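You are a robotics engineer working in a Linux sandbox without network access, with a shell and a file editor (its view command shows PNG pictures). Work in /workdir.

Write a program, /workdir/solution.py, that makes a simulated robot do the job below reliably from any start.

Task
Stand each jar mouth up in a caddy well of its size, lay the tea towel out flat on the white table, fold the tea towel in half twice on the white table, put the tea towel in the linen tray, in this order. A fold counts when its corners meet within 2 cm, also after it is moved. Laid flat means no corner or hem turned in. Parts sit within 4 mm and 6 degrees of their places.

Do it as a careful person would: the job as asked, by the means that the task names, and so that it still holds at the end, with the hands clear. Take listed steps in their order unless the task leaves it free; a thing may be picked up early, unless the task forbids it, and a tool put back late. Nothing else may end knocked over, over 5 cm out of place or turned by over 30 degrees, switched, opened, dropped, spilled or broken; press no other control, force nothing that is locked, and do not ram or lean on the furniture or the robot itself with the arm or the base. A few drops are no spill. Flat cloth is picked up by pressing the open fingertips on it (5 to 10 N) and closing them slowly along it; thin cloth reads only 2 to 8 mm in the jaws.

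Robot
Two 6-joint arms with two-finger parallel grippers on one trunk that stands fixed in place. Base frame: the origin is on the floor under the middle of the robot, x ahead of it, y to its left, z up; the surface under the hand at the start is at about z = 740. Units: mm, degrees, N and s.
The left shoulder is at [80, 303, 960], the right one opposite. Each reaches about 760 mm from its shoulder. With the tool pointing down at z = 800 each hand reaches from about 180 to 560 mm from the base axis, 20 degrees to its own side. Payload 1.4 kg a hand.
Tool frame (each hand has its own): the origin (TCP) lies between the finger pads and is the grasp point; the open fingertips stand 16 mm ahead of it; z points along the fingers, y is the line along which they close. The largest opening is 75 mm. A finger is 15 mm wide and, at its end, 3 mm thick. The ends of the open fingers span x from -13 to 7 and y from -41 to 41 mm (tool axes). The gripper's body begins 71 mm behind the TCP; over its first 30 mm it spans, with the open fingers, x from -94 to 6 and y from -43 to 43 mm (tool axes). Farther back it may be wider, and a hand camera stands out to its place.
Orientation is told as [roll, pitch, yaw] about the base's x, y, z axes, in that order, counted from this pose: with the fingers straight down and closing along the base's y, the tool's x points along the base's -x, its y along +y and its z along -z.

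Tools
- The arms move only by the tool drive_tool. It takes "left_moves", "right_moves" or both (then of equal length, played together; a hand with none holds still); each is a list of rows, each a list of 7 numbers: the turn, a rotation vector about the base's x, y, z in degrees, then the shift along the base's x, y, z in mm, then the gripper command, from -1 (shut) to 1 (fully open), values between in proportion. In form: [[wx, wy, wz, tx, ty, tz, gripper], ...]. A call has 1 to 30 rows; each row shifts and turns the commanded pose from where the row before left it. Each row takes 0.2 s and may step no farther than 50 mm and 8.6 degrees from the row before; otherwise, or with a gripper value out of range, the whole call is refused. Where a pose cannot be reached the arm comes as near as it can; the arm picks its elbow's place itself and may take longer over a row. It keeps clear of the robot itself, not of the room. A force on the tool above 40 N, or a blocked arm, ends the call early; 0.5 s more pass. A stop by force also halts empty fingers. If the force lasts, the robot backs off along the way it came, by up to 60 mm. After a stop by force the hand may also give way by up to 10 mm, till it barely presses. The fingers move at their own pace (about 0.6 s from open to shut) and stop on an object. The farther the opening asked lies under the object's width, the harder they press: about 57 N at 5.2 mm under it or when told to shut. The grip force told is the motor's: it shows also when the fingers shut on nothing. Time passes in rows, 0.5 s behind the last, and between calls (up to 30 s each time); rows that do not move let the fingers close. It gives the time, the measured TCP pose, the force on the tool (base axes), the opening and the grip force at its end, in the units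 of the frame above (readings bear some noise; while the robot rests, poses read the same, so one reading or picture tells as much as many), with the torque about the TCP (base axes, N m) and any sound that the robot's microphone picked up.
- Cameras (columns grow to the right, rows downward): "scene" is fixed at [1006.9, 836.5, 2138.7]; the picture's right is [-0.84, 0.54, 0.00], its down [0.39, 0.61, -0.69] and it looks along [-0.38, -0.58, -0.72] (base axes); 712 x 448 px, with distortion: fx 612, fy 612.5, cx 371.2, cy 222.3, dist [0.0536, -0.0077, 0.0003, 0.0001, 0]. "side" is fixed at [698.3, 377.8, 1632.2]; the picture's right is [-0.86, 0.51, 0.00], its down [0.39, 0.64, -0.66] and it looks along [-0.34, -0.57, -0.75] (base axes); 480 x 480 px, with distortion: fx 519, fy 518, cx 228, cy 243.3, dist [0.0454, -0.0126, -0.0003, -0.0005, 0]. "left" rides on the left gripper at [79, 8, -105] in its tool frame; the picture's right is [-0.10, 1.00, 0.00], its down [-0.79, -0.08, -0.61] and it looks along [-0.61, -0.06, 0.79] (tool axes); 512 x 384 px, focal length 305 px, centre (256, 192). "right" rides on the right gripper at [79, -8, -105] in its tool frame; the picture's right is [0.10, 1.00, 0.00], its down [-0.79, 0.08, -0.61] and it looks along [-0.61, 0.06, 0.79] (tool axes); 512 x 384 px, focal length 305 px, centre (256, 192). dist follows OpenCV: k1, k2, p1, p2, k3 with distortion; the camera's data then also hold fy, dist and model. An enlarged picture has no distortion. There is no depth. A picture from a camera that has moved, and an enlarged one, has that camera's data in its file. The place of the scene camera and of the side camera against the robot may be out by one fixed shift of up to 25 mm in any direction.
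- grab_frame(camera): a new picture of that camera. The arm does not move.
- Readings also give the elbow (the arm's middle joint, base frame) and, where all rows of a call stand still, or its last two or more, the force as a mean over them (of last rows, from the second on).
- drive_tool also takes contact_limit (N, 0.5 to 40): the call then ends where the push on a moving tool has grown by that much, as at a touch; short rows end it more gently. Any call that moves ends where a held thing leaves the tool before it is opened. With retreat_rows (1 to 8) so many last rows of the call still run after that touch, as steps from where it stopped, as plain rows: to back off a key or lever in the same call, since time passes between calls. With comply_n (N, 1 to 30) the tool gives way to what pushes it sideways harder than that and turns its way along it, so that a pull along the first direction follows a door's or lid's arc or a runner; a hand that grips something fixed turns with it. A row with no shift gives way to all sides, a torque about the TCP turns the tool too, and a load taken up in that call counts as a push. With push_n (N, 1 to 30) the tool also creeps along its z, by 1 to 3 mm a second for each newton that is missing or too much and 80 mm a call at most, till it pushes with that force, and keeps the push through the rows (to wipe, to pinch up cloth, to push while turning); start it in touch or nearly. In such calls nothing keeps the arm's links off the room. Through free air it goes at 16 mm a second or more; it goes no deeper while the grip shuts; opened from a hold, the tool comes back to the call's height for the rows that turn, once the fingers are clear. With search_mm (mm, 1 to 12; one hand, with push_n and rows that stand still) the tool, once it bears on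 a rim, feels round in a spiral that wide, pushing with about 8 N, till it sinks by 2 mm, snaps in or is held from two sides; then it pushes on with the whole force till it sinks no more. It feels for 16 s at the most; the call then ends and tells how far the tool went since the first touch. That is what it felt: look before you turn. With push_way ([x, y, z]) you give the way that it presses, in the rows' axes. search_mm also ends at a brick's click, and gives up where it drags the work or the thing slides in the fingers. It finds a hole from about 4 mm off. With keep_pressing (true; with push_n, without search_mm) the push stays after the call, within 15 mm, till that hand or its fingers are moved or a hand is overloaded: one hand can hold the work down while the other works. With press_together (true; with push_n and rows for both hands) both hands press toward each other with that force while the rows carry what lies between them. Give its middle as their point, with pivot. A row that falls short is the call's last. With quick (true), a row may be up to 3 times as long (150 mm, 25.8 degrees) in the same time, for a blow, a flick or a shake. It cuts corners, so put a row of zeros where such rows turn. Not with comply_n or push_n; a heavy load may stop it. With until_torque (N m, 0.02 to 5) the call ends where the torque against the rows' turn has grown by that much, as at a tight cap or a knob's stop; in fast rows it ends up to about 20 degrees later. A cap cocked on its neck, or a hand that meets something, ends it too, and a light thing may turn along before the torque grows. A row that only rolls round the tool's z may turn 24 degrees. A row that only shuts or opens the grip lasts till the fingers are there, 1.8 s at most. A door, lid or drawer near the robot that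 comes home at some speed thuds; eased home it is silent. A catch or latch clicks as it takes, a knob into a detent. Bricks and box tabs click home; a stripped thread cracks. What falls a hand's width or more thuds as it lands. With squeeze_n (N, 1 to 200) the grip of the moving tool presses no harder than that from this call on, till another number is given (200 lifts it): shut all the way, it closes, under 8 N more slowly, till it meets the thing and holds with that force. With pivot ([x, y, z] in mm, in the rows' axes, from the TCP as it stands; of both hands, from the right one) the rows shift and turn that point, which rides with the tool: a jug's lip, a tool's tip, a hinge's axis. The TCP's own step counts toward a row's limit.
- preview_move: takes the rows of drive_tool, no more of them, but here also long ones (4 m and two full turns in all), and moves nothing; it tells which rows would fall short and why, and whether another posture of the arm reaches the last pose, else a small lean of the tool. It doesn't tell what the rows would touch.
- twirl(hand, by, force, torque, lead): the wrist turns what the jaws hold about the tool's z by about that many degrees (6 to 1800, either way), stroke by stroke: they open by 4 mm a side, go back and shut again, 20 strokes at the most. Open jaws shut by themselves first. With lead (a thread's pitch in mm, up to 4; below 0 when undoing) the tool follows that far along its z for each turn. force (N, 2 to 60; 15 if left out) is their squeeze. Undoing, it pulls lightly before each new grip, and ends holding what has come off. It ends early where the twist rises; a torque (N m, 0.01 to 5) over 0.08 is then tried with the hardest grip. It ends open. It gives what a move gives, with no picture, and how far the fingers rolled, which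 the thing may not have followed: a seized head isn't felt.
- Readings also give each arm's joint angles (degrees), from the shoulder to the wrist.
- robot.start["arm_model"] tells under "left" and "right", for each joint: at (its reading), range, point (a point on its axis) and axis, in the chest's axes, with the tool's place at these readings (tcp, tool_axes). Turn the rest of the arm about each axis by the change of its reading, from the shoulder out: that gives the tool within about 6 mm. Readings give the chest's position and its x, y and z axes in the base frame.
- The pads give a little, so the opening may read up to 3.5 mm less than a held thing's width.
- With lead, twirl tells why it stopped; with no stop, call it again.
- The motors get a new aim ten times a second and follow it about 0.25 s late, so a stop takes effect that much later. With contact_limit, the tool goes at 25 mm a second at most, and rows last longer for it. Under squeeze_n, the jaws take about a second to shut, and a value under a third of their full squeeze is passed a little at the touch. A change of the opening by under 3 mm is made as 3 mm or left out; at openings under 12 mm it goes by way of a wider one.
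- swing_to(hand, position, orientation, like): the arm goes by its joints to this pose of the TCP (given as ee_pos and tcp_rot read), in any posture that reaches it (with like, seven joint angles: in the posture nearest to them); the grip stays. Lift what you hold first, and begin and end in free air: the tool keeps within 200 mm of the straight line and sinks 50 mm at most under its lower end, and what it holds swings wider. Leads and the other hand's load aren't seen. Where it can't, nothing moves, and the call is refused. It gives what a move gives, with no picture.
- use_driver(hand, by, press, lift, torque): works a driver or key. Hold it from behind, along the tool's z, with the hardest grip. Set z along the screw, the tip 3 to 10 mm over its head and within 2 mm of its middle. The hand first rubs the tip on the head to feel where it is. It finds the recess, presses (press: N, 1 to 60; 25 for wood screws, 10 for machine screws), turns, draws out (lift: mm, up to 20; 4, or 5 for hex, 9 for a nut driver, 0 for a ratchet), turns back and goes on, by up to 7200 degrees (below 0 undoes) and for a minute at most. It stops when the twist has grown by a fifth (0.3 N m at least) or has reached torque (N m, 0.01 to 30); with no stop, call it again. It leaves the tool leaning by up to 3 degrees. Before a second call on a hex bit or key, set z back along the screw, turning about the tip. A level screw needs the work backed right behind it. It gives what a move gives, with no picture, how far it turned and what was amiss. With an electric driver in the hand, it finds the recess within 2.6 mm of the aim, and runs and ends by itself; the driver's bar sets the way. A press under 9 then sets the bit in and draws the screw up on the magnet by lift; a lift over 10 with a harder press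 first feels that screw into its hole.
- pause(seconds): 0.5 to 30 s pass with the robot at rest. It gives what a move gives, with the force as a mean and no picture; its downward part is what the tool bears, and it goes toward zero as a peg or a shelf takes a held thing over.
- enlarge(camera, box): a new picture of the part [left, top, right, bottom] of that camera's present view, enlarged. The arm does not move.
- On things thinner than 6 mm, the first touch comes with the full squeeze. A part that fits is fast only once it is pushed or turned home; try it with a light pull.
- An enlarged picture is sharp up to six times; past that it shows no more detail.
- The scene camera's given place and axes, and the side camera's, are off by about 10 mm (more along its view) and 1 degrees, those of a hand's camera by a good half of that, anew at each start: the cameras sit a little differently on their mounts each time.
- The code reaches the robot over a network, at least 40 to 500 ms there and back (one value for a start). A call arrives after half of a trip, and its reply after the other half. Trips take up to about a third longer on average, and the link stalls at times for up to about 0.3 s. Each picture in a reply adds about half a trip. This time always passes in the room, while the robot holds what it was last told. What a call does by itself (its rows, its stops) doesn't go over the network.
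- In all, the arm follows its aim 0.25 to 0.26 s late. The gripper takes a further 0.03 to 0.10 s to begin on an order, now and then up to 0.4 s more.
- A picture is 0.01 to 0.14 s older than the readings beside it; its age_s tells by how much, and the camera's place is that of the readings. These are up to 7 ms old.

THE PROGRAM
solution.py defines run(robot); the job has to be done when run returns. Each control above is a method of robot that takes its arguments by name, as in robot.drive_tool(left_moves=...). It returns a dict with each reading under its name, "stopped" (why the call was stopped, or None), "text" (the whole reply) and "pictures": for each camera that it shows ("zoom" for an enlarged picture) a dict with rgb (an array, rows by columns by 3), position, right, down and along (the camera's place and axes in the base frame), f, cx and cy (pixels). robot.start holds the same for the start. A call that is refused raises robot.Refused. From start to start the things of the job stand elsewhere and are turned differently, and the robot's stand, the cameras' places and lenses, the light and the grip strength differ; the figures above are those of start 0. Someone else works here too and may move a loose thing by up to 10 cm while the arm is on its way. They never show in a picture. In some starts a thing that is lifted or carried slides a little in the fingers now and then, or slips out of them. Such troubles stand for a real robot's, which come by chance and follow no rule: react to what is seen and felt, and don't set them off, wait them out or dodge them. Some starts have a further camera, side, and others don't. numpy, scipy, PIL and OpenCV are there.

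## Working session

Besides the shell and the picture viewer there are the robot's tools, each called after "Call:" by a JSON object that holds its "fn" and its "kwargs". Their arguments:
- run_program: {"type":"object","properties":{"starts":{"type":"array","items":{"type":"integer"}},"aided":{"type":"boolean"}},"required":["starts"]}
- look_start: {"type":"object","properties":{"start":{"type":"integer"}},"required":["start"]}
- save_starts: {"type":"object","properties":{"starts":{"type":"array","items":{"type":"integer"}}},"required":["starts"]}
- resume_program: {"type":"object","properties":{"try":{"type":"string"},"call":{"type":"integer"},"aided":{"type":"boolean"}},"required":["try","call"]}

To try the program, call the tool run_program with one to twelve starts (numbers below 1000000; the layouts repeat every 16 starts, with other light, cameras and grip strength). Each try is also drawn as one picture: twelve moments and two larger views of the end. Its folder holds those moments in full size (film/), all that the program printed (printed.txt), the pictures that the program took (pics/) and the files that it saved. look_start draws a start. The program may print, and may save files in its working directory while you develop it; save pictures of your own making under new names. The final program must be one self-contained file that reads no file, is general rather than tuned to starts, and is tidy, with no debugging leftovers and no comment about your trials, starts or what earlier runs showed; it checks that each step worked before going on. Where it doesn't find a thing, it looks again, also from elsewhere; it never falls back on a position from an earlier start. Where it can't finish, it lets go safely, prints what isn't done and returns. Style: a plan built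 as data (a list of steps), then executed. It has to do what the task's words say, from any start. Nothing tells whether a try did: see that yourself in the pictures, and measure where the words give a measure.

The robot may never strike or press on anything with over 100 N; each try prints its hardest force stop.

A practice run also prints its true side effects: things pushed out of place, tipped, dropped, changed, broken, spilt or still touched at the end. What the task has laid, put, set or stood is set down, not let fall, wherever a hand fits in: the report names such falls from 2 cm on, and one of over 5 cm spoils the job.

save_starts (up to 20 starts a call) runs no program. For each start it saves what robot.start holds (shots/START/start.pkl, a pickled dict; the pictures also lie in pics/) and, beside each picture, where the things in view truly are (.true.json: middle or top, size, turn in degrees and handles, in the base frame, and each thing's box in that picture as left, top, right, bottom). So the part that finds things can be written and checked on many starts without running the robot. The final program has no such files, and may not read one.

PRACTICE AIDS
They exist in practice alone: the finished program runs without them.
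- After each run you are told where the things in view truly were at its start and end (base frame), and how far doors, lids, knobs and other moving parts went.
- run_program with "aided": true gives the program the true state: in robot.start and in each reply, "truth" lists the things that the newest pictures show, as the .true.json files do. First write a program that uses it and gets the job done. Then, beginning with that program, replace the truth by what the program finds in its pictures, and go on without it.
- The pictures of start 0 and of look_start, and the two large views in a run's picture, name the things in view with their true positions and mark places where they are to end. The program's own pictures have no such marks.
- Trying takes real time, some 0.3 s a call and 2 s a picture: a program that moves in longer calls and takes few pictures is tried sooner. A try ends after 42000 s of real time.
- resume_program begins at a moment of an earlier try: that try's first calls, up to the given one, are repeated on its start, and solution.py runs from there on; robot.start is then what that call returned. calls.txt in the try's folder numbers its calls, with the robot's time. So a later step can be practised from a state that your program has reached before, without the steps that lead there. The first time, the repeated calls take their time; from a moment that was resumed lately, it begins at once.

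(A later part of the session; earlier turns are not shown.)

```bash
cd /workdir; python3 dev/t91.py 108 | cut -c1-260
```

```text
108_start100 Doubling HOOK c21.2 gap43 turn-3 r [ 485 -109]>[584 -76] l [463  12]>[566  69] ids [1, 0, 2, 3]
   start   150  -1  1 |  163   1  6 | -162   5  1 | -151  -5  2 |
   pinch   150  -2  1 |  162   0  6 | -158  36  7 | -143  35  9 |
   clamp   145   0  1 |  158   3  9 | -154  21 53 | -139  23 50 |
   done    145   0  1 |  158   3  9 | -156 -24  1 | -143 -30  7 |
   pinch   148  11  1 |  155  22  9 | -156 -17  1 | -144 -21  6 |
   final   -11   0  3 |   -8  -3  1 |   23  -4  1 |   -4   8 14 | (outward, inward) [5, 33, 17, 35, 31, 15]
108_start102 Doubling HOOK c18.9 gap48 turn2 l [523   8]>[570  80] r [ 505 -106]>[552 -66] ids [2, 3, 1, 0]
   start   156   1  1 |  149  -1 15 | -154   6  1 | -151  -6  3 |
   pinch   157   1  1 |  150  -1 15 | -149  33  8 | -146  32 17 |
   clamp   152  -2  1 |  141  -4 17 | -148  28 47 | -142  30 54 |
   done    152  -2  1 |  140  -4 17 | -153   4  1 | -152   2 13 |
   pinch   155  11  1 |  140  15 16 | -153   3  1 | -152   4  9 |
   final    -7  -9  2 |  -24 -11  1 |   17   9  2 |   13  11  7 | (outward, inward) [7, 17, 44, 30, 29, 46]
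108_start103 Doubling HOOK c19.3 gap49 turn1 l [499  53]>[569  80] r [481 -64]>[551 -62] ids [2, 3, 1, 0]
   start   157  -7 12 |  149   7 13 | -148  -2  1 | -157   2  3 |
   pinch   130 -22 14 |  120  -7 13 | -157  15  9 | -155  17 10 |
   clamp   117 -24 15 |  107  -9 14 | -151  18 44 | -148  20 45 |
   done    117 -24 15 |  108  -9 14 | -139   0  1 | -155  -1  1 |
   pinch   121 -14 17 |  112   0 14 | -148  -3  1 | -170   4  1 |
   final   -32  -1  1 |  -38  -2  1 |   24   1  5 |   46   2  7 | (outward, inward) [22, 6, 85, 57, 79, 63]
108_start104 Doubling HOOK c19.3 gap40 turn4 r [507 -17]>[564 -80] l [500  94]>[546  50] ids [1, 0, 2, 3]
   start   151   9 11 |  149  -9 12 | -149   5  2 | -151  -5  5 |
   pinch   152  10 11 |  150  -9 12 | -135  30  5 | -123  30 26 |
   clamp   148   7 11 |  147 -11 13 | -140  28 44 | -119  32 55 |
   done    147   7 11 |  145 -12 13 | -151   0  1 | -138   1  5 |
   pinch   142  25 11 |  144   5 13 | -150   8  1 | -138  11  6 |
   final     0   0  1 |  -10 -18  1 |    9   4  1 |    1  13 14 | (outward, inward) [19, 17, 35, 11, 29, 19]
108_start104 Doubling HOOK c19.3 gap51 turn-0 l [538  -4]>[558  75] r [ 525 -106]>[540 -65] ids [3, 2, 0, 1]
   start   153   3  9 |  157  -3 12 | -158   3  3 | -152  -3  1 |
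   pinch   152   0  8 |  154  -6 12 | -147  24 13 | -142  23  9 |
   clamp   144  -4  7 |  147  -9 10 | -146  24 61 | -141  20 55 |
   done    144  -4  7 |  147  -9 10 | -154 -12 11 | -149 -11  9 |
   pinch   145  10  9 |  146  17  7 | -156 -13  9 | -150 -13  5 |
   final    -7   3  2 |   -8   6  1 |   21  -4  7 |   -6  -4  2 | (outward, inward) [27, 3, 30, 10, 31, 7]
108_start105 Doubling HOOK c20.1 gap50 turn1 r [483 -67]>[555 -72] l [470  50]>[537  63] ids [1, 0, 2, 3]
   start   148  -5  3 |  154   5  7 | -157   2  4 | -146  -2  7 |
   pinch   145  -9  2 |  150   0  4 | -157  32  5 | -145  33 43 |
   clamp   133 -11  2 |  140   0  7 | -153  21 44 | -141  23 82 |
   done    133 -11  2 |  140   0  7 | -160   1  1 | -138 -16 18 |
   pinch   137  15  2 |  140  22  6 | -160  -3  1 | -141  -4  6 |
   final   -15  -4  1 |  -18  -6  1 |   22   2  1 |   11   8  3 | (outward, inward) [4, 13, 33, 37, 41, 29]
108_start105 Doubling HOOK c20.1 gap51 turn-3 r [490 -60]>[572 -74] l [470  58]>[554  65] ids [3, 2, 0, 1]
   start   152   4  9 |  149  -4 11 | -155   2  2 | -145  -2  1 |
   pinch   152   3 10 |  149  -4 12 | -155  32  3 | -145  32 14 |
   clamp   147   3  9 |  145  -3 11 | -152  19 45 | -141  25 53 |
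   done    147   3  9 |  145  -3 11 | -148 -24  1 | -143  -6  8 |
   pinch   146  16 12 |  143  13 11 | -150 -18  1 | -146   1  3 |
   final   -19 -14  1 |  -22 -14  1 |   28   1  1 |   14  27  6 | (outward, inward) [29, 3, 50, 55, 53, 53]
108_start97 Doubling HOOK c20.1 gap44 turn-2 r [491 -70]>[565 -68] l [470  38]>[547  54] ids [1, 0, 2, 3]
   start   149   2 10 |  162  -2 12 | -162  11  7 | -149 -11  6 |
   pinch   142  -3  8 |  153  -8 11 | -166  28  1 | -149  21 22 |
   clamp   140  -4  8 |  149  -9 11 | -164  17  1 | -148  19 57 |
    [524 1285s r2617 c155] haul TROUBLE the finger does not get under the towel
108_start97 Doubling HOOK c20.1 gap53 turn-1 r [486 -75]>[561 -77] l [467  47]>[543  63] ids [1, 0, 2, 3]
   start   149   2 10 |  162  -2 12 | -162  11  7 | -149 -11  6 |
   pinch   141  -4  7 |  149  -9 11 | -155  21  1 | -149  34  9 |
   clamp   136  -6  4 |  141 -11  7 | -165  -2  1 | -156  23 50 |
   done    137  -6  4 |  142 -11  7 | -164  -4  1 | -161 -17  1 |
   pinch   137   5 10 |  138  10  8 | -169   1  2 | -158 -13  8 |
   final   -59  85  4 |  -57 -87  2 |  125  59  7 |  -10 -57  6 | (outward, inward) [172, 179, 56, 186, 234, 150]
108_start97 Doubling HOOK c19.8 gap45 turn-4 r [491 -64]>[564 -74] l [469  45]>[546  60] ids [1, 0, 2, 3]
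   start   140   8  3 |  162  -8 17 | -156  10  1 | -146 -10  8 |
   pinch   137   5  3 |  159 -11 16 | -148  26  3 | -131  34 18 |
   clamp   124   2  3 |  147 -13 14 | -163 -19  3 | -134  27 54 |
   done    124   2  3 |  147 -13 14 | -163 -19  1 | -134 -24  2 |
   pinch   120  17  3 |  146   6 13 | -163  -7  1 | -137 -14  6 |
   final   -33  12  3 |  -24 -13  1 |   45   2  1 |   13  -2  1 | (outward, inward) [27, 32, 38, 79, 70, 49]
108_start99 Doubling HOOK c21.1 gap46 turn1 r [486 -63]>[562 -74] l [473  58]>[544  71] ids [0, 1, 3, 2]
   start   152   1  1 |  150  -1  1 | -146  11  1 | -156 -11  1 |
   pinch   145  -2  1 |  140  -7  1 | -158  23  9 | -164  19 14 |
   clamp   138  -6  1 |  128  -8  1 | -148  17 44 | -155  14 48 |
   done    138  -6  1 |  128  -8  1 | -154   5  2 | -163  -3 17 |
   pinch   144  12  1 |  134   7  2 | -147   5  1 | -155 -16  7 |
   final   -12 -15  3 |  -28 -16  5 |   18  24  1 |   21   6  1 | (outward, inward) [16, 18, 49, 53, 39, 61]
```

```bash
cd /workdir; grep -n -E "HAUL|done|ledge|will_do|STEP" runs/109_start118/out.txt | sed -n 20,90p | cut -c1-230
```

```text
106:[417 916s r1897 c84] done [[360, -136, 1], [380, -140, 1], [378, 170, 1], [369, 166, 3]] [21, 10, 303, 310, 306, 307]  
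109:[429 946s r1921 c86] ledges 1@12 1@12 n2 at [ 359. -135.] top [1. 1.] true c0[2, -1] c1[22, -5]
110:[429 946s r1921 c86] ledges -0@12 4@20 n6 at [365. 169.] top [-0.  5.] true c2[12, -1] c3[3, 2]
111:[429 946s r1921 c86] will_do (np.True_, 'its corne', -14, 2)
113:[429 946s r1921 c86] STEP DONE fold the tea towel in half [[360, -136, 1], [380, -140, 1], [378, 170, 1], [369, 166, 3]] [21, 10, 303, 310, 306, 307]
115:[429 946s r1921 c86] STEP fold the tea towel in half again
117:[429 946s r1929 c94] HAUL Slide RESTING_TOUCH c4.0 gap36 turn99 l [539  82]>[426 115] r [392 -55]>[600 -19]
118:[438 982s r2003 c95] done [[667, -58, 2], [673, -39, 1], [363, -31, 1], [362, -39, 3]] [20, 8, 305, 311, 305, 311]  
121:[444 990s r2020 c103] HAUL Doubling HOOK c18.7 gap43 turn2 r [502 -15]>[575 -77] l [491  97]>[557  51]
123:[447 1009s r2032 c104] HAUL Hooking HOOK c7.5 gap37 turn56 r [426 -93]>[502 -15] l [372  11]>[372   1]
128:[473 1062s r2265 c105] done [[666, -58, 1], [671, -38, 1], [371, -41, 1], [369, -45, 1]] [21, 4, 297, 300, 295, 302] [('r', 2.4, 60), ('l', 64.3, 0)] 
134:[508 1127s r2576 c105] done [[483, -162, 1], [459, -142, 9], [473, -123, 6], [491, -117, 6]] [32, 19, 46, 23, 40, 40]  ('local', [[-6, -26, -4], [-18, 2, 4], [2, 13, 0], [21, 11, 0]])
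137:[517 1148s r2594 c107] ledges 7@36 -0@12 n14 at [ 465. -175.] top [11.  1.] true c0[22, 4] c2[29, 43] c3[48, 42] c1[9, 32]
138:[517 1148s r2594 c107] will_do (np.True_, 'its corne', 1, 3)
140:[517 1148s r2594 c107] STEP DONE fold the tea towel in half again [[483, -162, 1], [459, -142, 9], [473, -123, 6], [491, -117, 6]] [32, 19, 46, 23, 40, 40]
142:[517 1148s r2594 c107] STEP put the tea towel in the linen tray
144:[521 1157s r2603 c109] HAUL Slide WIDE_TOUCH c9.9 gap999 turn-117 l [499 -34]>[375 -16]
145:[530 1185s r2719 c110] done [[266, -46, 2], [279, -18, 9], [299, -17, 6], [305, -13, 10]] [31, 8, 52, 20, 44, 26]  ('local', [[-28, -1, -5], [-1, 8, 2], [10, -3, -1], [18, -4, 3]])
149:[540 1200s r2736 c113] HAUL Slide WIDE_TOUCH c1.1 gap999 turn-55 r [400 -31]>[394  24]
150:[548 1229s r2807 c114] done [[301, 106, 1], [331, 113, 9], [343, 99, 5], [350, 96, 9]] [33, 9, 51, 19, 43, 25]  ('local', [[-19, 19, -5], [7, 6, 3], [3, -10, -1], [8, -15, 3]])
153:[558 1249s r2826 c117] HAUL Towing SCOOP c3.3 gap999 turn9 r [387 -32]>[ 401 -462]
156:[574 1293s r2952 c118] done [[281, -322, 7], [306, -318, 12], [319, -327, 9], [319, -334, 11]] [26, 7, 41, 17, 39, 21]  ('local', [[-4, -25, -3], [-7, 0, 2], [2, 13, -1], [9, 13, 1]])
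159:[587 1322s r2978 c120] ledges 21@12 28@12 n0 at [ 284. -324.] top [18. 31.] true c0[-2, -3] c2[7, 34] c3[14, 34] c1[-4, 22]
160:[587 1322s r2978 c120] HAUL Nudge NUDGE c5.4 gap999 turn0 r [ 315 -350]>[ 315 -350]
165:[599 1342s r3053 c122] done [[281, -316, 6], [300, -317, 17], [311, -326, 12], [308, -331, 12]] [22, 6, 32, 15, 33, 17]  ('local', [[-11, 15, -6], [6, 3, 5], [5, -8, 0], [0, -10, 0]])
168:[608 1360s r3070 c123] ledges 20@12 19@12 n1 at [ 284. -320.] top [16. 23.] true c0[-5, -3] c2[6, 27] c3[11, 24] c1[-3, 16]
169:[608 1360s r3070 c123] HAUL Nudge NUDGE c5.7 gap999 turn0 r [ 317 -345]>[ 317 -345]
174:[618 1378s r3152 c124] done [[281, -316, 5], [298, -316, 17], [308, -326, 12], [308, -325, 14]] [21, 2, 30, 15, 30, 14]  ('local', [[-12, 13, -7], [5, 3, 5], [2, -8, 0], [4, -8, 2]])
177:[627 1401s r3172 c126] ledges 14@40 20@12 n1 at [ 286. -318.] top [ 9. 22.] true c0[-2, -5] c2[9, 22] c3[8, 22] c1[-1, 12]
178:[627 1401s r3173 c126] HAUL Nudge NUDGE c6.1 gap999 turn0 r [ 315 -339]>[ 315 -339]
180:[637 1420s r3251 c127] done [[290, -320, 6], [296, -323, 27], [304, -332, 20], [302, -330, 23]] [22, 4, 23, 14, 23, 10]  ('local', [[-9, 8, -13], [5, 3, 8], [1, -7, 1], [3, -4, 4]])
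183:[648 1443s r3271 c129] ledges 15@40 8@12 n1 at [ 287. -326.] top [ 6. 12.] true c0[-6, 2] c2[5, 17] c3[3, 15] c1[-4, 9]
184:[648 1443s r3271 c129] HAUL Nudge NUDGE c3.3 gap999 turn0 r [ 337 -346]>[ 337 -346]
186:[658 1463s r3339 c130] done [[288, -320, 5], [293, -323, 26], [302, -330, 19], [301, -326, 22]] [22, 5, 22, 13, 22, 9]  ('local', [[-10, 7, -13], [4, 3, 8], [1, -6, 1], [5, -4, 4]])
189:[669 1487s r3361 c132] ledges 10@24 12@24 n1 at [ 287. -326.] top [ 4. 13.] true c0[-5, 0] c2[3, 15] c3[-1, 14] c1[-3, 5]
190:[669 1487s r3361 c132] HAUL Nudge NUDGE c6.4 gap999 turn0 r [ 310 -354]>[ 310 -354]
195:[681 1509s r3464 c133] done [[284, -322, 6], [293, -324, 27], [300, -333, 20], [298, -329, 23]] [23, 5, 23, 13, 24, 8]  ('local', [[-11, 8, -13], [6, 2, 8], [1, -7, 1], [4, -4, 4]])
198:[690 1529s r3481 c134] ledges 13@36 4@12 n1 at [ 285. -328.] top [ 4. 10.] true c0[-6, -1] c2[4, 15] c3[0, 13] c1[-5, 8]
199:[690 1529s r3482 c135] HAUL Nudge NUDGE c4.0 gap999 turn0 r [ 330 -344]>[ 330 -344]
204:[700 1546s r3567 c136] done [[286, -320, 5], [285, -321, 16], [295, -330, 12], [295, -325, 14]] [11, 5, 14, 14, 15, 11]  ('local', [[-4, 5, -7], [1, 5, 4], [0, -6, 0], [4, -3, 2]])
207:[711 1571s r3587 c137] ledges 10@40 6@12 n1 at [ 285. -324.] top [3. 9.] true c0[-4, 0] c2[6, 10] c3[1, 10] c1[-3, -1]
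208:[711 1571s r3587 c138] HAUL Nudge NUDGE c2.8 gap999 turn0 r [ 333 -345]>[ 333 -345]
210:[719 1585s r3635 c139] done [[286, -320, 5], [285, -320, 16], [295, -328, 12], [294, -323, 14]] [11, 5, 12, 13, 14, 10]  ('local', [[-5, 4, -7], [1, 4, 4], [0, -6, 0], [4, -2, 2]])
213:[731 1615s r3658 c140] ledges 8@24 6@12 n1 at [ 286. -327.] top [2. 8.] true c0[-6, 0] c2[1, 9] c3[-4, 8] c1[-6, -1]
214:[731 1615s r3658 c140] will_do (np.False_, 'its corne', 9, 6)
216:[731 1615s r3658 c140] STEP FAILED the corners of the folded tea towel do not meet
217:[734 1623s r3664 c140] STEP lay the tea towel out flat
218:[734 1623s r3698 c173] HAUL Haul TOP_LAYER c2.7 gap999 turn61 r [ 323 -441]>[ 456 -201]
227:[768 1733s r4285 c175] done [[425, -132, 1], [413, 119, 1], [352, 100, 1], [431, -102, 6]] [251, 217, 31, 64, 243, 221]  
230:[774 1745s r4307 c184] HAUL Spreading TOP_LAYER c2.7 gap115 turn-8 r [ 458 -173]>[ 647 -182] l [380  67]>[572 243]
239:[802 1826s r4733 c186] done [[523, -151, 8], [390, 12, 1], [557, 165, 2], [584, -96, 6]] [211, 263, 82, 227, 318, 222]  
242:[808 1837s r4751 c194] HAUL Spreading TOP_LAYER c7.1 gap44 turn-45 l [424  -7]>[258 179] r [ 579 -160]>[ 258 -168]
251:[838 1926s r5090 c196] done [[212, -94, 7], [232, 174, 1], [545, 175, 1], [489, -112, 1]] [269, 292, 278, 313, 428, 385]  
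254:[844 1933s r5108 c206] HAUL Spreading CORNER c4.3 gap96 turn5 r [ 516 -112]>[ 670 -166] l [537 142]>[670 181]
260:[864 1999s r5285 c208] done [[366, -205, 1], [383, 181, 1], [698, 166, 1], [637, -121, 1]] [386, 293, 283, 315, 497, 395]  
263:[870 2009s r5305 c218] HAUL Spreading CORNER c4.0 gap178 turn12 l [396 144]>[270 133] r [ 385 -173]>[ 330 -209]
269:[887 2071s r5466 c220] done [[316, -232, 4], [257, 143, 9], [558, 206, 1], [613, -171, 14]] [380, 382, 304, 307, 501, 475]  
276:[903 2106s r5494 c223] will_do (np.True_, 'it did no', -1, 21)
277:[903 2106s r5494 c223] STEP DONE lay the tea towel out flat [[316, -232, 4], [257, 143, 9], [558, 206, 1], [613, -171, 14]] [380, 382, 304, 307, 501, 475]
279:[903 2106s r5494 c223] STEP fold the tea towel in half
281:[903 2106s r5514 c243] HAUL Slide RESTING_TOUCH c3.2 gap95 turn77 l [538 174]>[308 170] r [ 340 -205]>[ 640 -116]
282:[912 2153s r5585 c244] done [[649, -161, 1], [270, -97, 11], [298, 201, 1], [664, 120, 15]] [385, 376, 281, 299, 505, 450]  
285:[918 2161s r5602 c254] HAUL Haul MIDDLE c1.0 gap44 turn8 r [ 443 -110]>[ 546 -130] l [478 148]>[546 143]
290:[940 2227s r5783 c255] done [[391, -156, 1], [382, -142, 12], [373, 165, 1], [398, 138, 1]] [20, 36, 294, 307, 321, 281]  
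293:[952 2256s r5804 c257] ledges 0@12 1@12 n2 at [371. 162.] top [-0.  1.] true c2[2, -3] c3[27, 24]
294:[952 2256s r5804 c257] ledges -0@12 4@20 n6 at [ 380. -159.] top [-6.  4.] true c0[10, 2] c1[2, 16]
295:[952 2256s r5804 c257] will_do (np.True_, 'its corne', -10, 31)
297:[952 2256s r5804 c257] STEP DONE fold the tea towel in half [[391, -156, 1], [382, -142, 12], [373, 165, 1], [398, 138, 1]] [20, 36, 294, 307, 321, 281]
299:[952 2256s r5804 c257] STEP fold the tea towel in half again
```

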